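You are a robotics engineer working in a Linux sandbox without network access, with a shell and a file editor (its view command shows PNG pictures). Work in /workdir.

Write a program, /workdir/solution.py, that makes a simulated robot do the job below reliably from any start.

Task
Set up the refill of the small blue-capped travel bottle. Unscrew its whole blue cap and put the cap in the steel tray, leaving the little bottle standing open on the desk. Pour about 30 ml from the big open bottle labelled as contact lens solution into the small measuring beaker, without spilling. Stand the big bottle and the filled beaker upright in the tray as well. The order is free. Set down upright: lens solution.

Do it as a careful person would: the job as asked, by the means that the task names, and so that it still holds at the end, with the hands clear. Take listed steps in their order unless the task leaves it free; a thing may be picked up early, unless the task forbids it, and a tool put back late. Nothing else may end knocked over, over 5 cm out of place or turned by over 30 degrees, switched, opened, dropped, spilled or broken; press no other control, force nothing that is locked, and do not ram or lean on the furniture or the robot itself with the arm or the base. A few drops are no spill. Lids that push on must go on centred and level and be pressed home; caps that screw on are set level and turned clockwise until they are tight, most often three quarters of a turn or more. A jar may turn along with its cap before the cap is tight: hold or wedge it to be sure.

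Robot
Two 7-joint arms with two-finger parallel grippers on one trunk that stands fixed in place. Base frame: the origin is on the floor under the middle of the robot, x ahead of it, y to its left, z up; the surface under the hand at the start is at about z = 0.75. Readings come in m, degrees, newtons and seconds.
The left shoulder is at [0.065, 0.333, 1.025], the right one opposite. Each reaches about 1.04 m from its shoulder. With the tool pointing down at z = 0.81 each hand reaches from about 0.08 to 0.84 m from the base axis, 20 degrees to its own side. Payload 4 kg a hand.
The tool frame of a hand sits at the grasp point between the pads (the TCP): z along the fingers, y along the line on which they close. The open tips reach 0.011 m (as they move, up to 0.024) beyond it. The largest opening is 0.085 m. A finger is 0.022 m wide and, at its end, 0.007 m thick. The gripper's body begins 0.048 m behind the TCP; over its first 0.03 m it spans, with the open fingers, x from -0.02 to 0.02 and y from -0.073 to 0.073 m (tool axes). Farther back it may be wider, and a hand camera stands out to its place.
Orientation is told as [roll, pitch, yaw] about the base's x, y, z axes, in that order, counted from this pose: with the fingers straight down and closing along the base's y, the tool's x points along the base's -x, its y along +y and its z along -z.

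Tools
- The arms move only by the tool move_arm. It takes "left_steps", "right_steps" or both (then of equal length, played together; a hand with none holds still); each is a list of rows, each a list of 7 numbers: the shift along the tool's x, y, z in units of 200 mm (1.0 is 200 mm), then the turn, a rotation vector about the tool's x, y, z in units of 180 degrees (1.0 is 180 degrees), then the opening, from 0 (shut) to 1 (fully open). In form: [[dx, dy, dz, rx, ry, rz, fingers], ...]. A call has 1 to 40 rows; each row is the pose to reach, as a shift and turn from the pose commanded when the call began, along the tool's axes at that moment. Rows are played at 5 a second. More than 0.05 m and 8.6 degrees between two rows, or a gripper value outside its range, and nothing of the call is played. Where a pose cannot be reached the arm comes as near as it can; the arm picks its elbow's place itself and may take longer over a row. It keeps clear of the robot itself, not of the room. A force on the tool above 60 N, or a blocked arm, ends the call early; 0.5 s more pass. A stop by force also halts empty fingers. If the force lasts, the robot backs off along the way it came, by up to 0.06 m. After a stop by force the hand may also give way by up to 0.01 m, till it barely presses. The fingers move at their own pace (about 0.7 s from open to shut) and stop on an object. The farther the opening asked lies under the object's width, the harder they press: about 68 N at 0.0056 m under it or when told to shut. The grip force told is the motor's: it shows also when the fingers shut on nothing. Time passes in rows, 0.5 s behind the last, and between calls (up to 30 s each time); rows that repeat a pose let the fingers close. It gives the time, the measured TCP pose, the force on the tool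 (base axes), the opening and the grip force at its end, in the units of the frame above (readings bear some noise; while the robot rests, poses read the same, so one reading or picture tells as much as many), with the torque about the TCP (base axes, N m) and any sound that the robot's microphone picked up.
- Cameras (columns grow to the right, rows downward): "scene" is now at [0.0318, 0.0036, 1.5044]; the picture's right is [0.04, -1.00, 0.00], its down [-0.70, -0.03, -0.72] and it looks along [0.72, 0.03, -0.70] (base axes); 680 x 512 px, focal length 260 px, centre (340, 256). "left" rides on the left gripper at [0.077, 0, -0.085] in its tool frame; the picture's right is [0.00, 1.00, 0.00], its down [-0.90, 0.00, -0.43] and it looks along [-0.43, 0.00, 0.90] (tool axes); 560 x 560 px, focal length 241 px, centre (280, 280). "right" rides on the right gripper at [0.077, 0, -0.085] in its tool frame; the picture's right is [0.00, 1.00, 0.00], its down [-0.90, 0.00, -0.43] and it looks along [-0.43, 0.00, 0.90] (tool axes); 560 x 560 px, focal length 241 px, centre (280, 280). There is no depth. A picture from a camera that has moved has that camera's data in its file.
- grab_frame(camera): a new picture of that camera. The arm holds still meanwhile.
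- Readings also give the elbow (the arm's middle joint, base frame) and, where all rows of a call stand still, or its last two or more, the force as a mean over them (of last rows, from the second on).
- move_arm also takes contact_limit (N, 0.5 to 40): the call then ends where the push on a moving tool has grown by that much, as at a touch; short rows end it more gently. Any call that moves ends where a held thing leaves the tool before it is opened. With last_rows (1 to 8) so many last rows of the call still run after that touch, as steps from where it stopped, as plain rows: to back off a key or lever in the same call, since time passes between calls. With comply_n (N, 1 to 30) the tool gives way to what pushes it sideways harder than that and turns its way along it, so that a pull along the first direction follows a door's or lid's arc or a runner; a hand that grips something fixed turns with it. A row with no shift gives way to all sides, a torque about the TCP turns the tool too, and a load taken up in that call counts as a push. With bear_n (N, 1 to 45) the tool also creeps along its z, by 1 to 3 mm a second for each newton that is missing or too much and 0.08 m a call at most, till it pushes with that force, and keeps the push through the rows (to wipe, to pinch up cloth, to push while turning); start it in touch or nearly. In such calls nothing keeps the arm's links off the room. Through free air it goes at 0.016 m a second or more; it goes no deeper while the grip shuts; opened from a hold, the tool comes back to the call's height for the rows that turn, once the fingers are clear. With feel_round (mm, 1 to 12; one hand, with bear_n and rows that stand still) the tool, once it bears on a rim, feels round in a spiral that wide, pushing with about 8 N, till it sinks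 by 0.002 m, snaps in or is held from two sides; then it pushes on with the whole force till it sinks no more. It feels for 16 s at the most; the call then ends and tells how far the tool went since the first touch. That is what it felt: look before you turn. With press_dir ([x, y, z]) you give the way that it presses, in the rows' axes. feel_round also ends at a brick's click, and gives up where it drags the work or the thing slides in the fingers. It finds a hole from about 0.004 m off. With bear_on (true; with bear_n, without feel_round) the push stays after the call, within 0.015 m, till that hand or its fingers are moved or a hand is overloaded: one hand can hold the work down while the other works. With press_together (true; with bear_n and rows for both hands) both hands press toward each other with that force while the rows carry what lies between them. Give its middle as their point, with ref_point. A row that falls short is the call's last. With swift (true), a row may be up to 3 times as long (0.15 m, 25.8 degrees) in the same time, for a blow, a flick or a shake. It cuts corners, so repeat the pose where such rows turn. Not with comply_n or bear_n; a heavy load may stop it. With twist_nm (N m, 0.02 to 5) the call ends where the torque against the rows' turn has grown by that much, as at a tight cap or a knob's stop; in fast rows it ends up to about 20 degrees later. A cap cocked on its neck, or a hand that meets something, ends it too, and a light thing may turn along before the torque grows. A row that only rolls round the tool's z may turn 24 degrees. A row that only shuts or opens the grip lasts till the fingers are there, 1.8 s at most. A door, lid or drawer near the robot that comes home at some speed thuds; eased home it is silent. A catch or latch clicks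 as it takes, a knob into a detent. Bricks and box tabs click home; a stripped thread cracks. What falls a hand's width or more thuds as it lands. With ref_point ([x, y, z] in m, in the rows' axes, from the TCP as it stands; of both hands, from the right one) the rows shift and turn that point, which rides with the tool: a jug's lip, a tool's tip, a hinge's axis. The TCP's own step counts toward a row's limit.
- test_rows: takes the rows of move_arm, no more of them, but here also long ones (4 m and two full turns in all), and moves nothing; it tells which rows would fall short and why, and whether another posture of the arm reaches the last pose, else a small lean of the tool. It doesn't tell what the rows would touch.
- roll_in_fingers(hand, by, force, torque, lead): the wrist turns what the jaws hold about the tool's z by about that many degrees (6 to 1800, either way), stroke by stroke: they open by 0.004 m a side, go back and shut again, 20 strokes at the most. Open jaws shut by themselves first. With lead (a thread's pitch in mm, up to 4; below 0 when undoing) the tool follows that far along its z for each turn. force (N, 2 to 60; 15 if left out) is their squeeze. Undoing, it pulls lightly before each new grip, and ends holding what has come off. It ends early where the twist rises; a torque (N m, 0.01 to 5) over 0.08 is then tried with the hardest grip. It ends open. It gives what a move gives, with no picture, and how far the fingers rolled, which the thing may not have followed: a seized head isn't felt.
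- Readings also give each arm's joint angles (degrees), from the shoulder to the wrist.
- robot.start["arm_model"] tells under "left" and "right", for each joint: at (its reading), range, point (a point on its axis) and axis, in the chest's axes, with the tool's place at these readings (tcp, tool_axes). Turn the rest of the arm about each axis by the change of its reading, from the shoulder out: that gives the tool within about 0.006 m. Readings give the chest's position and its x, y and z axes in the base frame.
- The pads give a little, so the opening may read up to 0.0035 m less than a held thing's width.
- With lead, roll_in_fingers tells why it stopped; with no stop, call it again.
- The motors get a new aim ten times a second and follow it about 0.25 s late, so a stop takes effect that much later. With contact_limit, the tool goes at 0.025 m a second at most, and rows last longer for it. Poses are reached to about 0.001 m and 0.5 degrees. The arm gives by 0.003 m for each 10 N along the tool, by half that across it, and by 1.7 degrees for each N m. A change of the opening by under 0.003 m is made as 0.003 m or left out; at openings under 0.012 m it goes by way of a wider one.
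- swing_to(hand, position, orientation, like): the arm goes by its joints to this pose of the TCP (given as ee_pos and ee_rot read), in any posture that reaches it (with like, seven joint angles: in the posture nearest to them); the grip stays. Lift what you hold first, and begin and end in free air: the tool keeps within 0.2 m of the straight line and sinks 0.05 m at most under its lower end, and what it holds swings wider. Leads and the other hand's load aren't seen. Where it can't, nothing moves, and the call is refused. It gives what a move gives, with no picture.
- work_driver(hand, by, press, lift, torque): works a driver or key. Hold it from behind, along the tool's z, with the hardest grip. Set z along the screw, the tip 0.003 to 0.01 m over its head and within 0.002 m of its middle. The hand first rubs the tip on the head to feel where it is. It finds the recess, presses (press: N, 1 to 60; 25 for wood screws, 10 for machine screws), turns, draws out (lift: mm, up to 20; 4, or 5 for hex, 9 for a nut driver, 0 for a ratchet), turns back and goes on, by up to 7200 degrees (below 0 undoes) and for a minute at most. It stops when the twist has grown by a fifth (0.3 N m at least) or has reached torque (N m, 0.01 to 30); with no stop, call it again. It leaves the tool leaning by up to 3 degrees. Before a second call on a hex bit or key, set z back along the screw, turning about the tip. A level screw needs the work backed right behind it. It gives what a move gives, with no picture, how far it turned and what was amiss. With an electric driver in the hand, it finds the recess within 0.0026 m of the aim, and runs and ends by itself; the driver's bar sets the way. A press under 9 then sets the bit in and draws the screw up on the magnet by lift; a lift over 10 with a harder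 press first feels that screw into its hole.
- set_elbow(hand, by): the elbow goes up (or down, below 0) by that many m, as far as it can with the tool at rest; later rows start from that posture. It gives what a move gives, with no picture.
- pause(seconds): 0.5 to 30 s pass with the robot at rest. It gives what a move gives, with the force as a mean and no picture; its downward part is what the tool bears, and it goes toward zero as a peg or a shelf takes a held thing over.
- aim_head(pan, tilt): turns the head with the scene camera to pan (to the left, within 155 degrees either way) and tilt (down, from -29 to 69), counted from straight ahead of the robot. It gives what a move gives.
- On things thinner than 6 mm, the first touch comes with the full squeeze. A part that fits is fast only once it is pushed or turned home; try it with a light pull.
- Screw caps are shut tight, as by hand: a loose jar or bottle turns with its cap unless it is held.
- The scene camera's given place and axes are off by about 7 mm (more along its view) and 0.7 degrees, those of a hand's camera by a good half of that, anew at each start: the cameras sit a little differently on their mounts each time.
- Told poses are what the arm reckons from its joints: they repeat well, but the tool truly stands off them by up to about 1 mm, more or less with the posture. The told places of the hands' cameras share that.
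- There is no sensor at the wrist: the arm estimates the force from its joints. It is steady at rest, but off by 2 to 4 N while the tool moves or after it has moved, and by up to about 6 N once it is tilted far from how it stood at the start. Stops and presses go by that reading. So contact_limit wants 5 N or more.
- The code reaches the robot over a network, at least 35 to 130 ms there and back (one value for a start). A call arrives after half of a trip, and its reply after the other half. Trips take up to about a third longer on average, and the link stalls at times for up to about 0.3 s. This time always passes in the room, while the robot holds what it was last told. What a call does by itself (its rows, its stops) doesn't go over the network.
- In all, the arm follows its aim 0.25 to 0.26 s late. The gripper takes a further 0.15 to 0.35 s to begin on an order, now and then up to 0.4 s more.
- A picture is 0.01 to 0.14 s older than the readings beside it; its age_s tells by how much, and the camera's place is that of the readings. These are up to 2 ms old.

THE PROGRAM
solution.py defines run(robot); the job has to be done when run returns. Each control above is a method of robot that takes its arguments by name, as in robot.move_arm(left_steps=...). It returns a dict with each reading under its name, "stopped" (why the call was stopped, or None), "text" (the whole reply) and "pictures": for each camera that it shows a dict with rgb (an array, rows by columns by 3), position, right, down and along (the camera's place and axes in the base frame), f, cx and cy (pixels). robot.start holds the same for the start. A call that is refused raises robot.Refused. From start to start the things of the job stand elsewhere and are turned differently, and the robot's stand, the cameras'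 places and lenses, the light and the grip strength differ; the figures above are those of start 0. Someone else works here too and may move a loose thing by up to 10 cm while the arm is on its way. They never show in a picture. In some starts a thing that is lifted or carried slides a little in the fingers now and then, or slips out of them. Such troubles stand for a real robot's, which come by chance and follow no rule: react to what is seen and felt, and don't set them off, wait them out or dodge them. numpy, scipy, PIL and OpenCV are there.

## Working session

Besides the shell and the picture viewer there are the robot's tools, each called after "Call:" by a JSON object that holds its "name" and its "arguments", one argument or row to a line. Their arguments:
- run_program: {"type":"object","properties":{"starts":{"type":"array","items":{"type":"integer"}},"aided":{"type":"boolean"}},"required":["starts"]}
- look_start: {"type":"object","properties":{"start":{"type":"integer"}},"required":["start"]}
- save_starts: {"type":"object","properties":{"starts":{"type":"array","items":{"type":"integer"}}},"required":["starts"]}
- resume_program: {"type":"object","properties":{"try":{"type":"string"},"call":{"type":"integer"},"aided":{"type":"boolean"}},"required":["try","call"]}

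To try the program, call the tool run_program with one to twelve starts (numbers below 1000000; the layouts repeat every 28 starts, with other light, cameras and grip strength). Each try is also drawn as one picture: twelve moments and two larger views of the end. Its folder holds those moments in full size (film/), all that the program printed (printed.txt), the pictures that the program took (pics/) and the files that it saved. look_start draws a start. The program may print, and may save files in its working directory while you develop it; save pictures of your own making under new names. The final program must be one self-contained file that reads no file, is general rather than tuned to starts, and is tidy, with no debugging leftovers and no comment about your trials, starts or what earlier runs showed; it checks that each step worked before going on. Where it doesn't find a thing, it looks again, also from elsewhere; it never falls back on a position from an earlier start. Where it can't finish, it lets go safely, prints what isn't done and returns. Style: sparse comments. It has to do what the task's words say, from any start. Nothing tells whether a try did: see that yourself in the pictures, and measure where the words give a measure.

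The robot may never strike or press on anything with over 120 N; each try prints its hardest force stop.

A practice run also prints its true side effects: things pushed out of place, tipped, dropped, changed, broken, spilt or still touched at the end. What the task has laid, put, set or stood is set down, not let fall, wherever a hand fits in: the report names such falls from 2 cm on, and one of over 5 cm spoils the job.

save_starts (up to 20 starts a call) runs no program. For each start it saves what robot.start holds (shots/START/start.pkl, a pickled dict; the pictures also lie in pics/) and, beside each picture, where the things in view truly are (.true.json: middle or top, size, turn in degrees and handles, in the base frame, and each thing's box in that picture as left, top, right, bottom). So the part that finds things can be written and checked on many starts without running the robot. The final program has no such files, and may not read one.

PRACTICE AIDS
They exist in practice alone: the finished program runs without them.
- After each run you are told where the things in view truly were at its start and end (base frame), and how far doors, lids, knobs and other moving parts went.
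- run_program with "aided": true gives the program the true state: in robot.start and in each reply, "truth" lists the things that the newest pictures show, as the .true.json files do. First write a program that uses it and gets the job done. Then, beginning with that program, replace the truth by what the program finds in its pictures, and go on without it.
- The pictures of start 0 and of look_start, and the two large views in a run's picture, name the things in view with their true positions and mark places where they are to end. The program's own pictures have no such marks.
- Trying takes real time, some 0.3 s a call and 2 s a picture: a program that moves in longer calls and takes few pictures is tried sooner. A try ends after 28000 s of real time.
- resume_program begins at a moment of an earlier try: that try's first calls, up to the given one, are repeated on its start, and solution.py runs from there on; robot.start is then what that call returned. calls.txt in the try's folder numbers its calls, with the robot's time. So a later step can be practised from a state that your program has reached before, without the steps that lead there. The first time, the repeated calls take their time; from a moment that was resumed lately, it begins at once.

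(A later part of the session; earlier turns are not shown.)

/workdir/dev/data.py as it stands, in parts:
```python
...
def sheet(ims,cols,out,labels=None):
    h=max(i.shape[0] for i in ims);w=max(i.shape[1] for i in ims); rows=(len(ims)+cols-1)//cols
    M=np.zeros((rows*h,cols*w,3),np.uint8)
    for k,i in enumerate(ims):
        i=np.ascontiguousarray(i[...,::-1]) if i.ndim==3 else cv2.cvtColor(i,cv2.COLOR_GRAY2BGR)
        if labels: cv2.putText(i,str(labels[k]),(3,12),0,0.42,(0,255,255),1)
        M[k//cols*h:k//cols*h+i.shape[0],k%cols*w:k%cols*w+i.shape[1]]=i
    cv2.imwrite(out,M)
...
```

Call:
{"name": "run_program", "arguments": {
  "starts": [124,125,126,127,128,129,130,132,133,134,135,543]
}}

```text
start 124: the program ran to its end; ended at 463 s after 267 calls; force stops 0; side effects: none; picture: runs/037_start124/film.png
truly, at the start (base frame, m): blue-capped travel bottle middle [0.852, 0.045, 0.79], turned -80.0 degrees; steel tray top [0.493, -0.05, 0.753], turned -92.0 degrees; lens solution bottle middle [0.751, -0.033, 0.856], turned 55.0 degrees; measuring beaker middle [0.557, 0.253, 0.781], turned 130.0 degrees; steel tray middle [0.493, -0.05, 0.759], turned -90.0 degrees
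truly, at the end (base frame, m): blue-capped travel bottle middle [0.851, 0.048, 0.79], turned -83.0 degrees; steel tray top [0.493, -0.05, 0.753], turned -92.0 degrees; lens solution bottle middle [0.525, -0.129, 0.86], turned 89.0 degrees; measuring beaker middle [0.478, 0.029, 0.785], turned 100.0 degrees
truly, parts that move: blue flip lid turns from 0 (shut) to 150 (open) degrees: -0 at the start, -0 to 0.7 on the way, -0 at the end; pump head slides from 0 (shut) to 13 (open) mm: -0 at the start, -0 to -0 on the way, -0 at the end
Trouble: the bottle has slid in the fingers
Trouble: the bottle has slid in the fingers
The beaker holds about 31 ml.

start 125: the program ran to its end; ended at 437 s after 230 calls; force stops 0; side effects: none; picture: runs/037_start125/film.png
truly, at the start (base frame, m): blue-capped travel bottle middle [0.929, 0.148, 0.79], turned -80.0 degrees; steel tray top [0.57, 0.053, 0.753], turned -92.0 degrees; lens solution bottle middle [0.878, -0.077, 0.856], turned -97.0 degrees; measuring beaker middle [0.802, 0.112, 0.781], turned 82.0 degrees; steel tray middle [0.57, 0.053, 0.759], turned -90.0 degrees
truly, at the end (base frame, m): blue-capped travel bottle middle [0.926, 0.148, 0.79], turned -81.0 degrees; steel tray top [0.57, 0.053, 0.753], turned -92.0 degrees; lens solution bottle middle [0.59, -0.014, 0.86], turned -91.0 degrees; measuring beaker middle [0.544, 0.127, 0.785], turned 82.0 degrees
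truly, parts that move: blue flip lid turns from 0 (shut) to 150 (open) degrees: -0 at the start, -0 to 0.3 on the way, -0 at the end; pump head slides from 0 (shut) to 13 (open) mm: -0 at the start, -0 to -0 on the way, -0 at the end
The beaker holds about 31 ml.

start 126: the program ran to its end; ended at 427 s after 224 calls; force stops 0; side effects: none; picture: runs/037_start126/film.png
truly, at the start (base frame, m): blue-capped travel bottle middle [0.944, 0.045, 0.79], turned -80.0 degrees; steel tray top [0.585, -0.05, 0.753], turned -92.0 degrees; lens solution bottle middle [0.94, -0.141, 0.856], turned 103.0 degrees; measuring beaker middle [0.798, -0.087, 0.781], turned 84.0 degrees; steel tray middle [0.585, -0.05, 0.759], turned -90.0 degrees
truly, at the end (base frame, m): blue-capped travel bottle middle [0.937, 0.048, 0.79], turned -93.0 degrees; steel tray top [0.585, -0.05, 0.753], turned -92.0 degrees; lens solution bottle middle [0.612, -0.117, 0.86], turned 98.0 degrees; measuring beaker middle [0.567, 0.022, 0.785], turned 84.0 degrees
truly, parts that move: blue flip lid turns from 0 (shut) to 150 (open) degrees: -0 at the start, -0 to -0 on the way, -0 at the end; pump head slides from 0 (shut) to 13 (open) mm: -0 at the start, -0 to -0 on the way, -0 at the end
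The beaker holds about 29 ml.

start 127: the program ran to its end; ended at 523 s after 272 calls; force stops 0; side effects: none; picture: runs/037_start127/film.png
truly, at the start (base frame, m): blue-capped travel bottle middle [0.879, 0.101, 0.79], turned -80.0 degrees; steel tray top [0.52, 0.006, 0.753], turned -92.0 degrees; lens solution bottle middle [0.798, 0.041, 0.856], turned 12.0 degrees; measuring beaker middle [0.805, -0.062, 0.781], turned 155.0 degrees; steel tray middle [0.52, 0.006, 0.759], turned -90.0 degrees; screw pump middle [0.768, -0.22, 0.766], turned -5.0 degrees
truly, at the end (base frame, m): blue-capped travel bottle middle [0.875, 0.102, 0.79], turned -99.0 degrees; steel tray top [0.52, 0.006, 0.753], turned -92.0 degrees; lens solution bottle middle [0.548, -0.063, 0.86], turned 94.0 degrees; measuring beaker middle [0.602, -0.286, 0.781], turned 60.0 degrees
truly, parts that move: pump head slides from 0 (shut) to 13 (open) mm: -0 at the start, -0 to -0 on the way, -0 at the end; blue flip lid turns from 0 (shut) to 150 (open) degrees: -0 at the start, -0 to 0.4 on the way, -0 at the end
Trouble: the left hand did not get there (stopped in row 8 (left hand): the held thing left the tool; the commanded pose is now the measured one)
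Not done: stand the beaker in the tray
Not done: pour 30 ml
The beaker holds about 0 ml.

start 128: the program ran to its end; ended at 498 s after 265 calls; force stops 0; side effects: none; picture: runs/037_start128/film.png
truly, at the start (base frame, m): blue-capped travel bottle middle [0.829, -0.062, 0.79], turned -80.0 degrees; steel tray top [0.47, -0.157, 0.753], turned -92.0 degrees; lens solution bottle middle [0.847, -0.33, 0.856], turned 7.0 degrees; measuring beaker middle [0.84, 0.047, 0.781], turned -165.0 degrees; steel tray middle [0.47, -0.157, 0.759], turned -90.0 degrees
truly, at the end (base frame, m): blue-capped travel bottle middle [0.828, -0.061, 0.79], turned -98.0 degrees; steel tray top [0.467, -0.157, 0.753], turned -93.0 degrees; lens solution bottle middle [0.493, -0.224, 0.86], turned 89.0 degrees; measuring beaker middle [0.454, -0.085, 0.785], turned 165.0 degrees; blue flip lid middle [0.433, -0.253, 0.776], turned to -0.0 degrees (shut 0.0, open 150.0); bottle cap middle [0.433, -0.253, 0.764], turned -27.0 degrees; steel tray middle [0.467, -0.157, 0.759], turned -91.0 degrees
truly, parts that move: blue flip lid turns from 0 (shut) to 150 (open) degrees: -0 at the start, -0 to 1.6 on the way, -0 at the end; pump head slides from 0 (shut) to 13 (open) mm: -0 at the start, -0 to -0 on the way, -0 at the end
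The beaker holds about 29 ml.

start 129: the program ran to its end; ended at 417 s after 232 calls; force stops 0; side effects: none; picture: runs/037_start129/film.png
truly, at the start (base frame, m): blue-capped travel bottle middle [0.879, 0.218, 0.79], turned -80.0 degrees; steel tray top [0.52, 0.123, 0.753], turned -92.0 degrees; lens solution bottle middle [0.936, 0.071, 0.856], turned -71.0 degrees; measuring beaker middle [0.891, 0.302, 0.781], turned 65.0 degrees; steel tray middle [0.52, 0.123, 0.759], turned -90.0 degrees
truly, at the end (base frame, m): blue-capped travel bottle middle [0.878, 0.218, 0.79], turned -77.0 degrees; steel tray top [0.52, 0.123, 0.753], turned -92.0 degrees; lens solution bottle middle [0.549, 0.067, 0.86], turned -89.0 degrees; measuring beaker middle [0.501, 0.196, 0.785], turned 36.0 degrees
truly, parts that move: blue flip lid turns from 0 (shut) to 150 (open) degrees: -0 at the start, -0 to -0 on the way, -0 at the end; pump head slides from 0 (shut) to 13 (open) mm: -0 at the start, -0 to -0 on the way, -0 at the end; pink flip lid turns from 0 (shut) to 150 (open) degrees: -0 at the start, -0 to -0 on the way, -0 at the end
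The beaker holds about 32 ml.

start 130: the program ran to its end; ended at 423 s after 231 calls; force stops 0; side effects: none; picture: runs/037_start130/film.png
truly, at the start (base frame, m): blue-capped travel bottle middle [0.795, 0.111, 0.79], turned -77.0 degrees; steel tray top [0.447, 0.0, 0.753], turned -92.0 degrees; lens solution bottle middle [0.705, -0.106, 0.856], turned 118.0 degrees; measuring beaker middle [0.716, 0.32, 0.781], turned 85.0 degrees; steel tray middle [0.447, 0.0, 0.759], turned -90.0 degrees
truly, at the end (base frame, m): blue-capped travel bottle middle [0.793, 0.116, 0.79], turned -72.0 degrees; steel tray top [0.447, 0.0, 0.753], turned -92.0 degrees; lens solution bottle middle [0.473, -0.057, 0.86], turned 93.0 degrees; measuring beaker middle [0.429, 0.071, 0.785], turned 86.0 degrees
truly, parts that move: blue flip lid turns from 0 (shut) to 150 (open) degrees: -0 at the start, -0 to 1.1 on the way, -0 at the end; pump head slides from 0 (shut) to 13 (open) mm: -0 at the start, -0 to -0 on the way, -0 at the end; pink flip lid turns from 0 (shut) to 150 (open) degrees: -0 at the start, -0 to -0 on the way, -0 at the end
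The beaker holds about 30 ml.

start 132: the program ran to its end; ended at 434 s after 234 calls; force stops 0; side effects: none; picture: runs/037_start132/film.png
truly, at the start (base frame, m): blue-capped travel bottle middle [0.879, 0.228, 0.79], turned -80.0 degrees; steel tray top [0.52, 0.132, 0.753], turned -92.0 degrees; lens solution bottle middle [0.658, 0.165, 0.856], turned 119.0 degrees; measuring beaker middle [0.807, 0.121, 0.781], turned 163.0 degrees; steel tray middle [0.52, 0.132, 0.759], turned -90.0 degrees
truly, at the end (base frame, m): blue-capped travel bottle middle [0.879, 0.228, 0.79], turned -81.0 degrees; steel tray top [0.52, 0.132, 0.753], turned -92.0 degrees; lens solution bottle middle [0.546, 0.083, 0.86], turned 88.0 degrees; measuring beaker middle [0.503, 0.209, 0.785], turned 134.0 degrees; blue flip lid middle [0.479, 0.122, 0.776], turned to -0.0 degrees (shut 0.0, open 150.0); bottle cap middle [0.479, 0.122, 0.764], turned -93.0 degrees
truly, parts that move: blue flip lid turns from 0 (shut) to 150 (open) degrees: -0 at the start, -0 to -0 on the way, -0 at the end; pump head slides from 0 (shut) to 13 (open) mm: -0 at the start, -0 to -0 on the way, -0 at the end; pink flip lid turns from 0 (shut) to 150 (open) degrees: -0 at the start, -0 to -0 on the way, -0 at the end
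The beaker holds about 32 ml.

start 133: the program ran to its end; ended at 491 s after 267 calls; force stops 0; side effects: none; picture: runs/037_start133/film.png
truly, at the start (base frame, m): blue-capped travel bottle middle [0.829, 0.101, 0.79], turned -80.0 degrees; steel tray top [0.47, 0.005, 0.753], turned -92.0 degrees; lens solution bottle middle [0.618, 0.008, 0.856], turned -145.0 degrees; measuring beaker middle [0.557, 0.34, 0.781], turned -80.0 degrees; steel tray middle [0.47, 0.005, 0.759], turned -90.0 degrees; funnel middle [0.65, 0.529, 0.781], turned -50.0 degrees
truly, at the end (base frame, m): blue-capped travel bottle middle [0.827, 0.103, 0.79], turned -80.0 degrees; steel tray top [0.47, 0.005, 0.753], turned -92.0 degrees; lens solution bottle middle [0.494, -0.061, 0.86], turned -91.0 degrees; measuring beaker middle [0.448, 0.078, 0.785], turned -77.0 degrees
truly, parts that move: blue flip lid turns from 0 (shut) to 150 (open) degrees: -0 at the start, -0 to 1.4 on the way, -0 at the end; pump head slides from 0 (shut) to 13 (open) mm: -0 at the start, -0 to -0 on the way, -0 at the end; pink flip lid turns from 0 (shut) to 150 (open) degrees: -0 at the start, -0 to -0 on the way, -0 at the end
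Trouble: the beaker is not where it was
The beaker holds about 30 ml.

start 134: the program ran to its end; ended at 437 s after 230 calls; force stops 0; side effects: none; picture: runs/037_start134/film.png
truly, at the start (base frame, m): blue-capped travel bottle middle [0.83, -0.079, 0.79], turned -80.0 degrees; steel tray top [0.47, -0.176, 0.753], turned -92.0 degrees; lens solution bottle middle [0.861, -0.201, 0.856], turned 146.0 degrees; measuring beaker middle [0.517, 0.129, 0.781], turned 32.0 degrees; steel tray middle [0.47, -0.176, 0.759], turned -90.0 degrees
truly, at the end (base frame, m): blue-capped travel bottle middle [0.831, -0.083, 0.79], turned -81.0 degrees; steel tray top [0.47, -0.176, 0.753], turned -92.0 degrees; lens solution bottle middle [0.495, -0.232, 0.86], turned 91.0 degrees; measuring beaker middle [0.452, -0.096, 0.785], turned 32.0 degrees; blue flip lid middle [0.434, -0.184, 0.776], turned to -0.0 degrees (shut 0.0, open 150.0); bottle cap middle [0.435, -0.184, 0.764], turned -79.0 degrees; steel tray middle [0.47, -0.176, 0.759], turned -90.0 degrees
truly, parts that move: blue flip lid turns from 0 (shut) to 150 (open) degrees: -0 at the start, -0 to -0 on the way, -0 at the end; pump head slides from 0 (shut) to 13 (open) mm: -0 at the start, -0 to -0 on the way, -0 at the end
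The beaker holds about 31 ml.

start 135: the program ran to its end; ended at 580 s after 296 calls; force stops 0; side effects: none; picture: runs/037_start135/film.png
truly, at the start (base frame, m): blue-capped travel bottle middle [0.867, 0.095, 0.79], turned -80.0 degrees; steel tray top [0.508, 0.0, 0.753], turned -92.0 degrees; lens solution bottle middle [0.836, -0.163, 0.856], turned -126.0 degrees; measuring beaker middle [0.856, 0.028, 0.781], turned -174.0 degrees; steel tray middle [0.508, 0.0, 0.759], turned -90.0 degrees
truly, at the end (base frame, m): blue-capped travel bottle middle [0.865, 0.107, 0.79], turned -79.0 degrees; steel tray top [0.508, 0.0, 0.753], turned -92.0 degrees; lens solution bottle middle [0.536, -0.045, 0.86], turned -90.0 degrees; measuring beaker middle [0.494, 0.082, 0.785], turned -173.0 degrees
truly, parts that move: blue flip lid turns from 0 (shut) to 150 (open) degrees: -0 at the start, -0 to 0.3 on the way, -0 at the end; pump head slides from 0 (shut) to 13 (open) mm: -0 at the start, -0 to -0 on the way, -0 at the end
Trouble: the travel has slid in the fingers
The beaker holds about 31 ml.

start 543: the program ran to its end; ended at 421 s after 226 calls; force stops 0; side effects: none; picture: runs/037_start543/film.png
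truly, at the start (base frame, m): blue-capped travel bottle middle [0.879, -0.081, 0.79], turned -80.0 degrees; steel tray top [0.52, -0.177, 0.753], turned -92.0 degrees; lens solution bottle middle [0.82, -0.021, 0.856], turned 102.0 degrees; measuring beaker middle [0.792, -0.24, 0.781], turned -50.0 degrees; steel tray middle [0.52, -0.177, 0.759], turned -90.0 degrees; blue flip lid middle [0.879, -0.081, 0.837], turned to -0.0 degrees (shut 0.0, open 150.0)
truly, at the end (base frame, m): blue-capped travel bottle middle [0.881, -0.082, 0.79], turned -77.0 degrees; steel tray top [0.52, -0.177, 0.753], turned -92.0 degrees; lens solution bottle middle [0.542, -0.241, 0.86], turned 91.0 degrees; measuring beaker middle [0.498, -0.105, 0.785], turned -79.0 degrees; blue flip lid middle [0.481, -0.19, 0.776], turned to -0.0 degrees (shut 0.0, open 150.0); bottle cap middle [0.481, -0.19, 0.764], turned -149.0 degrees; steel tray middle [0.52, -0.177, 0.759], turned -90.0 degrees
truly, parts that move: blue flip lid turns from 0 (shut) to 150 (open) degrees: -0 at the start, -0 to 2.9 on the way, -0 at the end; pump head slides from 0 (shut) to 13 (open) mm: -0 at the start, -0 to -0 on the way, -0 at the end
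The beaker holds about 32 ml.
```

```bash
cd /workdir; cat > dev/calls.py <<'E'
import sys,glob
run=sys.argv[1]
L=[l.split() for l in open(f'/workdir/runs/{run}/calls.txt')]
t=[0]+[float(l[1]) for l in L]
names=iter(sorted(f.split('/')[-1][:-4] for f in glob.glob(f'/workdir/runs/{run}/pics/*.png') if '/000_' not in f))
out=[f"[{next(names)}]" if l[3]=='grab_frame' else f"{l[0]}{l[3][0]}:{t[i+1]-t[i]:.1f}" for i,l in enumerate(L)]
print(' '.join(out[int(sys.argv[2]) if len(sys.argv)>2 else 0:]))
E
cat > dev/pics.py <<'E'
import sys,glob,cv2,numpy as np
sys.path.insert(0,'/workdir/dev'); from data import sheet
run,cols=sys.argv[1],int(sys.argv[2]); fs=[glob.glob(f'/workdir/runs/{run}/pics/{int(n):03d}_*.png')[0] for n in sys.argv[3:]]
ims=[cv2.imread(f)[...,::-1] for f in fs]
sheet([i[:,60:620] if i.shape[1]>600 else i for i in ims],cols,'/workdir/v/a.png',[f.split('/')[-1] for f in fs])
E
python3 dev/calls.py 037_start127 95
```

```text
96m:0.8 97m:1.3 98m:2.2 99m:1.8 100m:2.2 101m:1.2 102m:0.9 103m:1.4 104m:2.1 105m:1.6 106m:2.2 107m:1.4 108m:4.2 [131_scene] 110m:12.5 111m:1.6 112m:1.7 113m:1.4 114m:1.4 [138_right] 116m:3.0 117m:1.0 118s:3.1 119s:3.0 120s:2.9 121m:1.6 122m:2.2 123m:2.3 124m:1.0 125m:2.2 126m:2.2 127m:2.6 128m:1.6 129m:1.4 [155_left] 131m:2.7 132s:2.8 133s:2.6 134m:1.4 [161_left] [162_right] [163_scene] 138m:9.1 139s:2.5 140s:2.6 141m:2.0 [169_left] 143m:2.0 [171_left] 145m:3.9 146m:2.1 [174_left] 148m:1.6 [176_left] [177_scene] 151m:2.4 152m:2.4 [180_left] 154m:2.4 155m:2.6 156m:1.5 157m:1.4 158m:1.4 159m:2.2 160s:2.7 161s:2.6 [190_left] [191_right] [192_scene] 165s:5.5 166s:2.3 167m:1.6 [196_left] 169m:1.7 170s:4.3 171m:1.6 [201_left] 173m:1.6 174s:3.0 175s:2.7 176s:4.0 177m:1.6 [207_right] 179m:1.7 180s:3.2 [211_scene] 182m:25.5 183s:3.8 184s:3.7 185m:1.8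 [217_right] 187m:1.1 [219_right] 189m:3.3 190m:2.1 [222_right] 192m:1.6 [224_right] [225_scene] 195m:3.3 [227_right] 197m:3.3 [229_right] 199m:3.1 [231_right] 201m:3.2 [233_right] [234_scene] 204m:2.2 205m:1.3 206m:1.2 207m:1.5 208m:1.6 [240_right] [241_left] [242_scene] 212m:3.1 213m:1.1 214s:2.9 215s:2.6 216m:2.1 [248_left] [249_right] [250_scene] 220s:5.4 221s:2.5 222m:1.7 [254_left] 224m:1.8 225s:4.2 226s:3.8 227m:1.7 [259_left] 229m:1.6 230s:4.1 231s:3.9 232s:2.7 233m:1.6 [266_right] 235m:1.7 236s:2.7 [269_scene] 238m:19.0 239s:3.1 240s:3.1 241m:2.1 [275_left] 243m:1.2 [277_left] 245m:3.5 246m:2.1 [280_left] 248m:1.8 [282_left] [283_scene] 251m:3.6 [285_left] 253m:3.1 [287_left] 255m:3.2 [289_left] 257m:3.1 [291_left] [292_scene] 260m:2.4 261m:2.6 262m:2.0 263m:1.4 264m:1.0 [298_left] 266m:2.3 267s:2.9 268s:2.4 269m:1.4 [303_left] [304_right] [305_scene]
```

View /workdir/runs/037_start127/film.png

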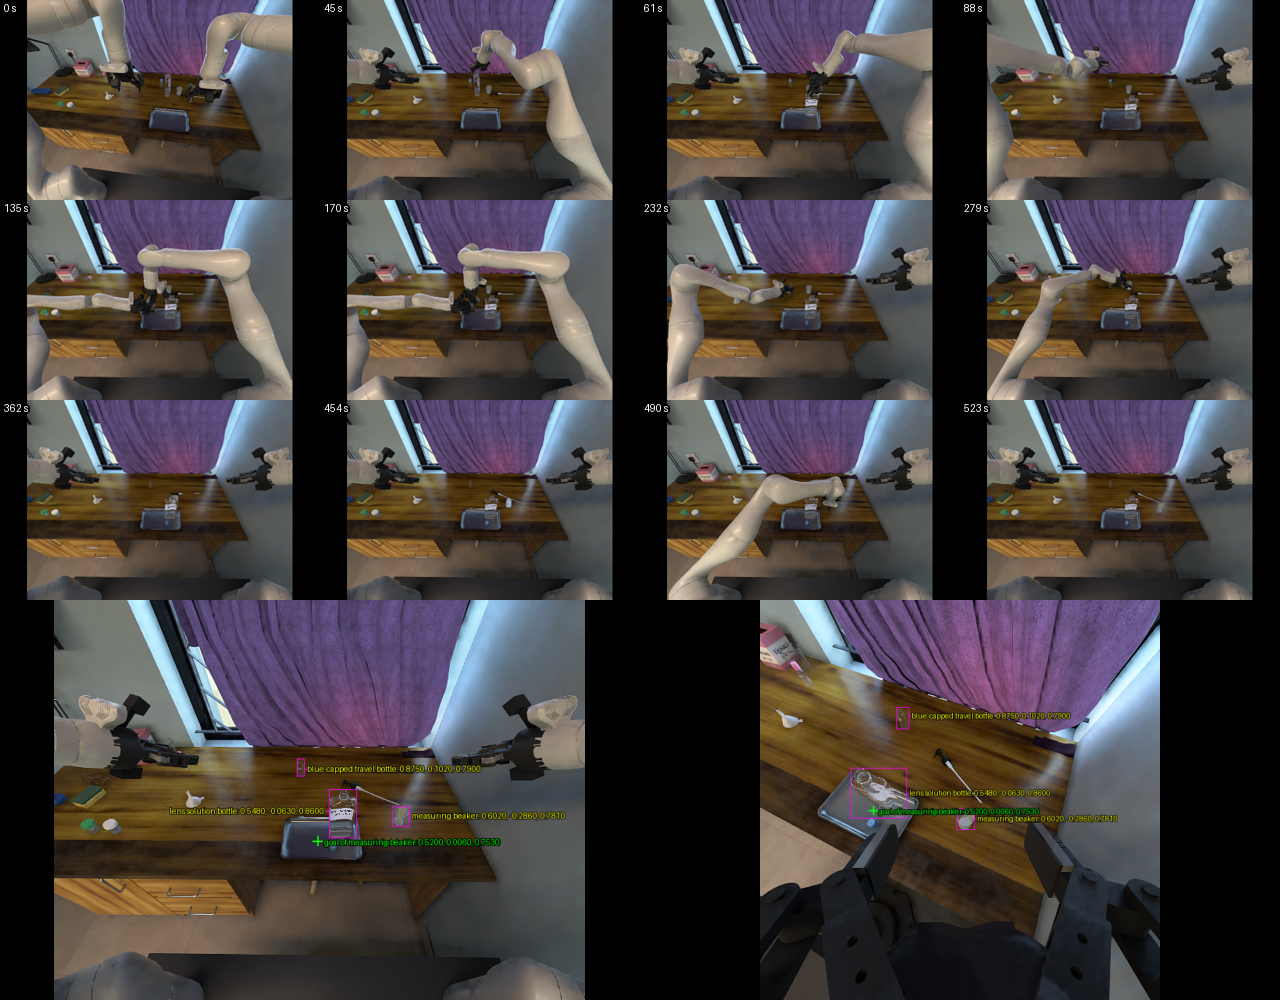

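```bash
cd /workdir; wc -l src/*.py solution.py; cat build.sh; cat src/c_plan.py
```

```text
   488 src/a_core.py
   534 src/b_see.py
   254 src/c_plan.py
   352 src/d_job.py
  1609 solution.py
  3237 total
#!/bin/bash
cd /workdir
if [ "$1" = dev ]; then cat src/a_core.py src/b_see.py src/c_plan.py src/d_job.py dev/hooks.py $2 > solution.py
else cat src/a_core.py src/b_see.py src/c_plan.py src/d_job.py | grep -v "note(" > solution.py; fi
python3 -m py_compile solution.py && wc -l solution.py


# How each thing is gripped: height of the grip, how far short of its axis, opening on the way in, width.
GRIPS = {
    "neck": (0.206, 0.0, 0.06, 0.027),
    "body": (0.145, 0.008, FULL_GAP, 0.043),
    "beaker": (0.049, 0.002, 0.076, 0.049),
    "travel": (0.036, 0.008, 0.06, 0.028),
    "cap": (0.026, 0.0, 0.05, 0.025),
}
LIFT = 0.046
CAP_GRIP, STROKE, PITCH = 0.087, 60, 0.003
MOUTH, MOUTH_RADIUS = 0.212, 0.011
# Where things stand for the pour: ahead and to the left of the tray's middle.
STAGE = {"bottle": (0.025, -0.062), "beaker": (-0.02, 0.075)}


def grip_pose(grip, thing, az, dip):
    """For a thing that lies, dip is what it will be once the thing stands."""
    height, short = GRIPS[grip][:2]
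    if thing.lying:
        return thing.foot + heading(thing.yaw) * (height - thing.height / 2) + UP * 0.028, aim(az, 90 + dip)
    return thing.foot + UP * height - heading(az) * short, aim(az, dip)


def gripped(grip, thing, az):
    """The thing as the fingers turn it: they square up all but a neck."""
    return thing if grip == "neck" else Thing(thing.kind, thing.foot, az, thing.lying)


def carried(pose, foot, goal, spin):
    """The tool pose after the thing that it holds has gone from foot to goal and turned by spin."""
    return goal + spin @ (pose[0] - foot), spin @ pose[1]


def awkwardness(lying):
    """A thing that lies is the harder to stand up the farther off it is and the more its top points away."""
    return 10 * lying.foot[0] + abs(wrap(lying.yaw - 180)) / 45


def cheapest(routes):
    return min(filter(None, routes), key=lambda route: route.cost, default=None)


def unscrewing_poses(foot, axes):
    top = foot - axes[:, 2] * CAP_GRIP
    first, last = (top, axes @ turn(UP, STROKE / 2)), (top, axes @ turn(UP, -STROKE / 2))
    return [raised(backed(first, 0.1)), backed(first, 0.1), first, last, backed(last, 0.06)]


class Planner:
    def __init__(self, robot):
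        self.robot, self.readings = robot, dict(robot.start)
        self.left, self.right = (Hand(robot, self.readings, name) for name in ("left", "right"))
        self.scene = Scene(robot, (self.left, self.right))
        self.things = self.scene.things

    def other(self, hand):
        return self.right if hand is self.left else self.left

    def room(self, hand, without=(), other=None):
        cylinders = [c for kind, thing in self.things.items() if kind not in without for c in thing.cylinders()]
        return Room(self.scene.relief, self.scene.tray, cylinders, self.other(hand).balls() if other is None else other)

    def tray_spot(self, ahead, left):
        middle, yaw = self.scene.tray
        return vec(*middle, TRAY_FLOOR) + heading(yaw - 90) * ahead + heading(yaw) * left

    def in_tray(self, kind):
        return self.scene.stands(kind) and all(self.scene.over_tray(vec(x, y), -0.008 - radius)
                                               for x, y, radius, _ in self.things[kind].cylinders())

    def approach(self, grip, kind, az, dip):
        grasp = grip_pose(grip, self.things[kind], az, dip)
        return [raised(backed(grasp, 0.12)), backed(grasp, 0.12), backed(grasp, 0.06), grasp]

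    def approach_legs(self, hand, grip, kind):
        opening = GRIPS[grip][2]
        return [(self.room(hand), opening, False)] * 2 + [(self.room(hand, [kind]), opening, False)] * 2

    def transfer(self, hand, grip, kind, options):
        """The best way to put a thing elsewhere, of options (az, dip, the thing as it is to be, cost)."""
        routes = []
        for (az, dip), group in itertools.groupby(options, lambda option: option[:2]):
            inward, thing = self.approach(grip, kind, az, dip), gripped(grip, self.things[kind], az)
            grasp = inward[-1]
            load = in_tool(thing.balls(), grasp)
            for _, _, goal, cost in group:
                down = carried(grasp, thing.bottom, goal.bottom, goal.axes @ thing.axes.T)
                for lift in (LIFT, 0.08, 0.11):
                    poses = inward + [backed(grasp, up=lift), backed(down, up=lift - goal.foot[2] + thing.foot[2]),
                                      down, backed(down, 0.07), raised(backed(down, 0.07))]
                    routes.append(Route(poses, cost + (lift - LIFT) * 30, load, grip=grip, kind=kind, az=az, dip=dip,
                                        goal=goal))
        opening, width = GRIPS[grip][2:]
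        room = self.room(hand, [kind])
        legs = self.approach_legs(hand, grip, kind) + [(room, width, True)] * 3 + [(room, opening, False)] * 2
        return hand.choose(routes, legs, self.room(hand))

    def bottle_is_staged(self):
        return self.in_tray("bottle") and abs(wrap(self.things["bottle"].yaw - 90, 180)) < 20

    def plan_bottle(self):
        """By the neck into the tray, with its narrow side to the left hand if that can be done in one go."""
        bottle, goals, plans = self.things["bottle"], [], []
        for off, half in itertools.product((0, -12, 12), (-180, 0, 180)):
            spin = wrap(self.scene.tray[1] + off - bottle.yaw, 180) + half
            goals.append((*STAGE["bottle"], spin, abs(off) / 20))
        if not self.in_tray("bottle"):
            goals += [(0.0, left, spin, 3.5 + left * 8) for left in (-0.062, 0.0, 0.062) for spin in range(-90, 91, 30)]
        goals = [(Thing("bottle", self.tray_spot(ahead, left), bottle.yaw + spin), cost + abs(spin) / 150)
                 for ahead, left, spin, cost in goals if abs(spin) < 150]
        for hand in (self.right, self.left):
            radial = bearing(bottle.foot - hand.chain.shoulder)
            options = [(radial + off, dip, goal, cost + abs(off) / 80 + (90 - dip) / 120)
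                       for off in range(-60, 61, 15) for dip in (15, 28, 42, 58, 75, 90) for goal, cost in goals]
            plans.append(self.transfer(hand, "neck", "bottle", options))
        return cheapest(plans)

    def plan_move(self, kind, grip, spots, dips, best_dip):
        """A round thing from where it stands to one of the spots, each given with a cost."""
        plans = []
        for hand in (self.left, self.right):
            radial = bearing(self.things[kind].foot - hand.chain.shoulder)
            options = [(radial + off, dip, Thing(kind, spot, radial + off + spin),
                        cost + abs(off) / 80 + abs(dip - best_dip) / 60 + abs(spin) / 150)
                       for off in range(-60, 61, 12) for dip in dips
                       for spot, cost in spots for spin in range(-90, 91, 30)]
            plans.append(self.transfer(hand, grip, kind, options))
        return cheapest(plans)

    def plan_beaker(self):
        spot = self.tray_spot(*STAGE["beaker"])
        return self.plan_move("beaker", "beaker", [(spot, 0.0)], (22, 32, 43, 55, 70, 85), 55)

    def plan_raising(self, kind, spots):
        """Stands a fallen thing up on one of the spots, or for want of a way lays it where it is easier to take."""
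        thing, plans, grip = self.things[kind], [], "beaker" if kind == "beaker" else "travel"
        laid = [Thing(kind, spot, yaw, True) for spot, _ in self.desk_spots(self.tray_spot(0.17, 0.1))
                for yaw in range(0, 360, 30)]
        gains = [awkwardness(thing) - awkwardness(goal) for goal in laid]
        laid = [(goal, 12 - gain) for goal, gain in zip(laid, gains) if gain > 0.7]
        for hand in (self.left, self.right):
            stood = [(Thing(kind, spot, bearing(spot - hand.chain.shoulder) + off), cost + abs(off) / 80)
                     for spot, cost in spots for off in range(-60, 61, 20)]
            options = [(thing.yaw + skew, dip, goal, cost + abs(skew) / 15 + abs(dip) / 90)
                       for skew in (0, -22, 22, -42, 42) for dip in (-50, -30, 0, 22, 32, 45)
                       for goal, cost in laid + stood * (dip > 0)]
            plans.append(self.transfer(hand, grip, kind, options))
        return cheapest(plans)

    def desk_spots(self, near):
        """The free places on the desk that lie nearest to a point, each with a cost."""
        spots = vec(*near[:2], DESK) + np.array(list(itertools.product(range(-3, 4), range(-3, 4), [0]))) * 0.07
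        spots = spots[~self.scene.over_tray(spots, 0.07) & (spots[:, 0] > self.scene.tray[0][0]) &
                      (self.scene.clutter.distance(spots) > 0.05)]
        return sorted(((spot, 10 * np.linalg.norm(spot - near)) for spot in spots), key=lambda one: one[1])[:7]

    def plan_cap(self):
        """The left hand brings the travel bottle to where the right hand can turn its cap."""
        travel = self.things["travel"]
        stations = []
        for ahead, left, up, az, lean in itertools.product((0.0, 0.08, 0.16), (-0.04, 0.04, 0.1, 0.18),
                                                           (0.008, 0.042, 0.09), (-80, -55, -30), (0, 20, 35)):
            if up < 0.02 and (ahead or lean or left > 0.05):
                continue
            foot, spin = self.tray_spot(ahead, left) + UP * up, turn(heading(az + 90), lean)
            stations.append(Route(unscrewing_poses(foot, spin @ aim(az, 90)), ahead * 5 + up * 15 + lean / 20,
                                  foot=foot, az=az, lean=lean, spin=spin))
        room = self.room(self.right, ["travel"], other=[])
        stations = self.right.rank(stations, [(room, 0.045, False)] * 5)
        best = {}
        for station in stations:
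            best.setdefault((tuple(station.foot), station.az, station.lean), station)
        radial, routes = bearing(travel.foot - self.left.chain.shoulder), []
        for az, dip in itertools.product(radial + np.arange(-48, 49, 12), (19, 24)):
            inward = self.approach("travel", "travel", az, dip)
            grasp = inward[-1]
            for station, lift in itertools.product(best.values(), (LIFT, 0.08)):
                level = carried(grasp, travel.foot, station.foot, turn(UP, station.az - az))
                there = carried(grasp, travel.foot, station.foot, station.spin @ turn(UP, station.az - az))
                poses = inward + [backed(grasp, up=lift), raised(level, grasp[0][2] + lift), there]
                cost = station.cost + abs(az - radial) / 80 + abs(dip - 21) / 8 + (lift - LIFT) * 30
                routes.append(Route(poses, cost, in_tool(travel.balls(), grasp), grip="travel", kind="travel",
                                    az=az, dip=dip, station=station))
        legs = self.approach_legs(self.left, "travel", "travel") + [(self.room(self.left, ["travel"]), 0.028, True)] * 3
        return self.left.choose(routes, legs, self.room(self.left))

    def pouring_pose(self, grasp, toward, spin, tilt):
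        """The tool pose that holds the bottle, turned by spin and tilted, with its lip just over the beaker."""
        bottle, beaker = self.things["bottle"], self.things["beaker"]
        axes = turn(heading(toward + 90), tilt) @ turn(UP, spin)
        lip = axes @ UP * MOUTH + turn(heading(toward + 90), tilt) @ heading(toward) * MOUTH_RADIUS
        clear_of_desk = DESK + 0.04 + 0.045 * np.sin(np.radians(tilt)) + lip[2]
        height = max(beaker.foot[2] + beaker.height + 0.016, clear_of_desk)
        foot = vec(*beaker.foot[:2], height) - heading(toward) * 0.008 - lip
        return carried(grasp, bottle.foot, foot, axes)

    def plan_pour(self):
        if not (self.bottle_is_staged() and self.in_tray("beaker")):
            return None
        bottle, beaker, routes = self.things["bottle"], self.things["beaker"], []
        narrow_side = wrap(bottle.yaw + 90, 180)
        for az, dip in itertools.product((narrow_side - 90, narrow_side + 90), (6, 14, 22)):
            inward = self.approach("body", "bottle", az, dip)
            grasp = inward[-1]
            for toward, sideways in itertools.product(range(-180, 180, 12), (-70, -58, -45, 45, 58, 70)):
                spin = wrap(toward + sideways - az)
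                if abs(spin) > 60:
                    continue
                upright = carried(grasp, bottle.foot, beaker.foot - heading(toward) * 0.13, turn(UP, spin))
                tilted = [self.pouring_pose(grasp, toward, spin, tilt) for tilt in (45, 65, 80, 92, 112)]
                for lift in (0.04, 0.085):
                    poses = inward + [backed(grasp, up=lift), backed(upright, up=lift)] + tilted
                    cost = abs(abs(sideways) - 58) / 20 + abs(spin) / 90 + abs(dip - 12) / 12 + (lift - 0.04) * 30
                    routes.append(Route(poses, cost, in_tool(bottle.balls(), grasp), grip="body", kind="bottle",
                                        az=az, dip=dip, toward=toward, spin=spin))
        legs = self.approach_legs(self.left, "body", "bottle") + [(self.room(self.left, ["bottle"]), 0.043, True)] * 4
        legs += [(self.room(self.left, ["bottle", "beaker"]), 0.043, True)] * 3
        return self.left.choose(routes, legs, self.room(self.left))

    def cap_spots(self):
        """Places in the tray that leave room for the big bottle and the beaker, each with a cost."""
        return [(self.tray_spot(ahead, left), cost) for ahead, left, cost in (
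            (-0.043, -0.05, 0.0), (-0.043, -0.09, 0.1), (-0.043, -0.01, 0.3), (0.043, 0.05, 0.2), (0.043, 0.09, 0.2),
            (0.0, 0.015, 1.0), (0.04, -0.09, 4.0), (-0.04, 0.09, 4.0))]

    def plan_loose_cap(self, extra=0.0):
        return self.plan_move("cap", "cap", [(spot, cost + extra) for spot, cost in self.cap_spots()], (55, 70, 90), 90)

    def cap_crowds(self, kind):
        return self.in_tray("cap") and np.linalg.norm(self.things["cap"].foot - self.tray_spot(*STAGE[kind])) < 0.062

    def plan_homecoming(self, home):
        if "vial" not in self.scene.seen:
            return None
        if self.things["vial"].lying:
            others = [(spot, cost + 3) for spot, cost in self.desk_spots(self.things["vial"].foot)]
            return self.plan_raising("vial", [(home, 0.0)] + others)
        return self.plan_move("vial", "travel", [(home, 0.0)], (22, 32, 45), 32)

    def plan_cap_down(self):
        """From where the right hand holds the cap to a free spot of the tray, or for want of one to the desk."""
        now, routes = self.right.pose, []
        spots = self.cap_spots() + [(self.tray_spot(ahead, left) - UP * (TRAY_FLOOR - DESK), 15.0)
                                    for ahead, left in ((0.0, -0.19), (0.14, -0.1))]
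        leans, lifts = [(0, 0), (12, 90), (12, 135), (22, 90), (22, 135)], (0.0, 0.1, 0.17)
        for (goal, cost), az, (lean, about), lift in itertools.product(spots, range(-180, 180, 20), leans, lifts):
            down = goal + UP * 0.022, turn(heading(about), -lean) @ aim(az, 90)
            height = now[0][2] + lift
            poses = [now, raised(now, height), raised(down, height), down, raised(down)]
            routes.append(Route(poses, cost + lean / 8 + lift * 10, self.right.hold.balls, goal=goal))
        room = self.room(self.right, ["cap"])
        return self.right.choose(routes, [(room, 0.025, True)] * 4 + [(room, 0.04, False)])
```

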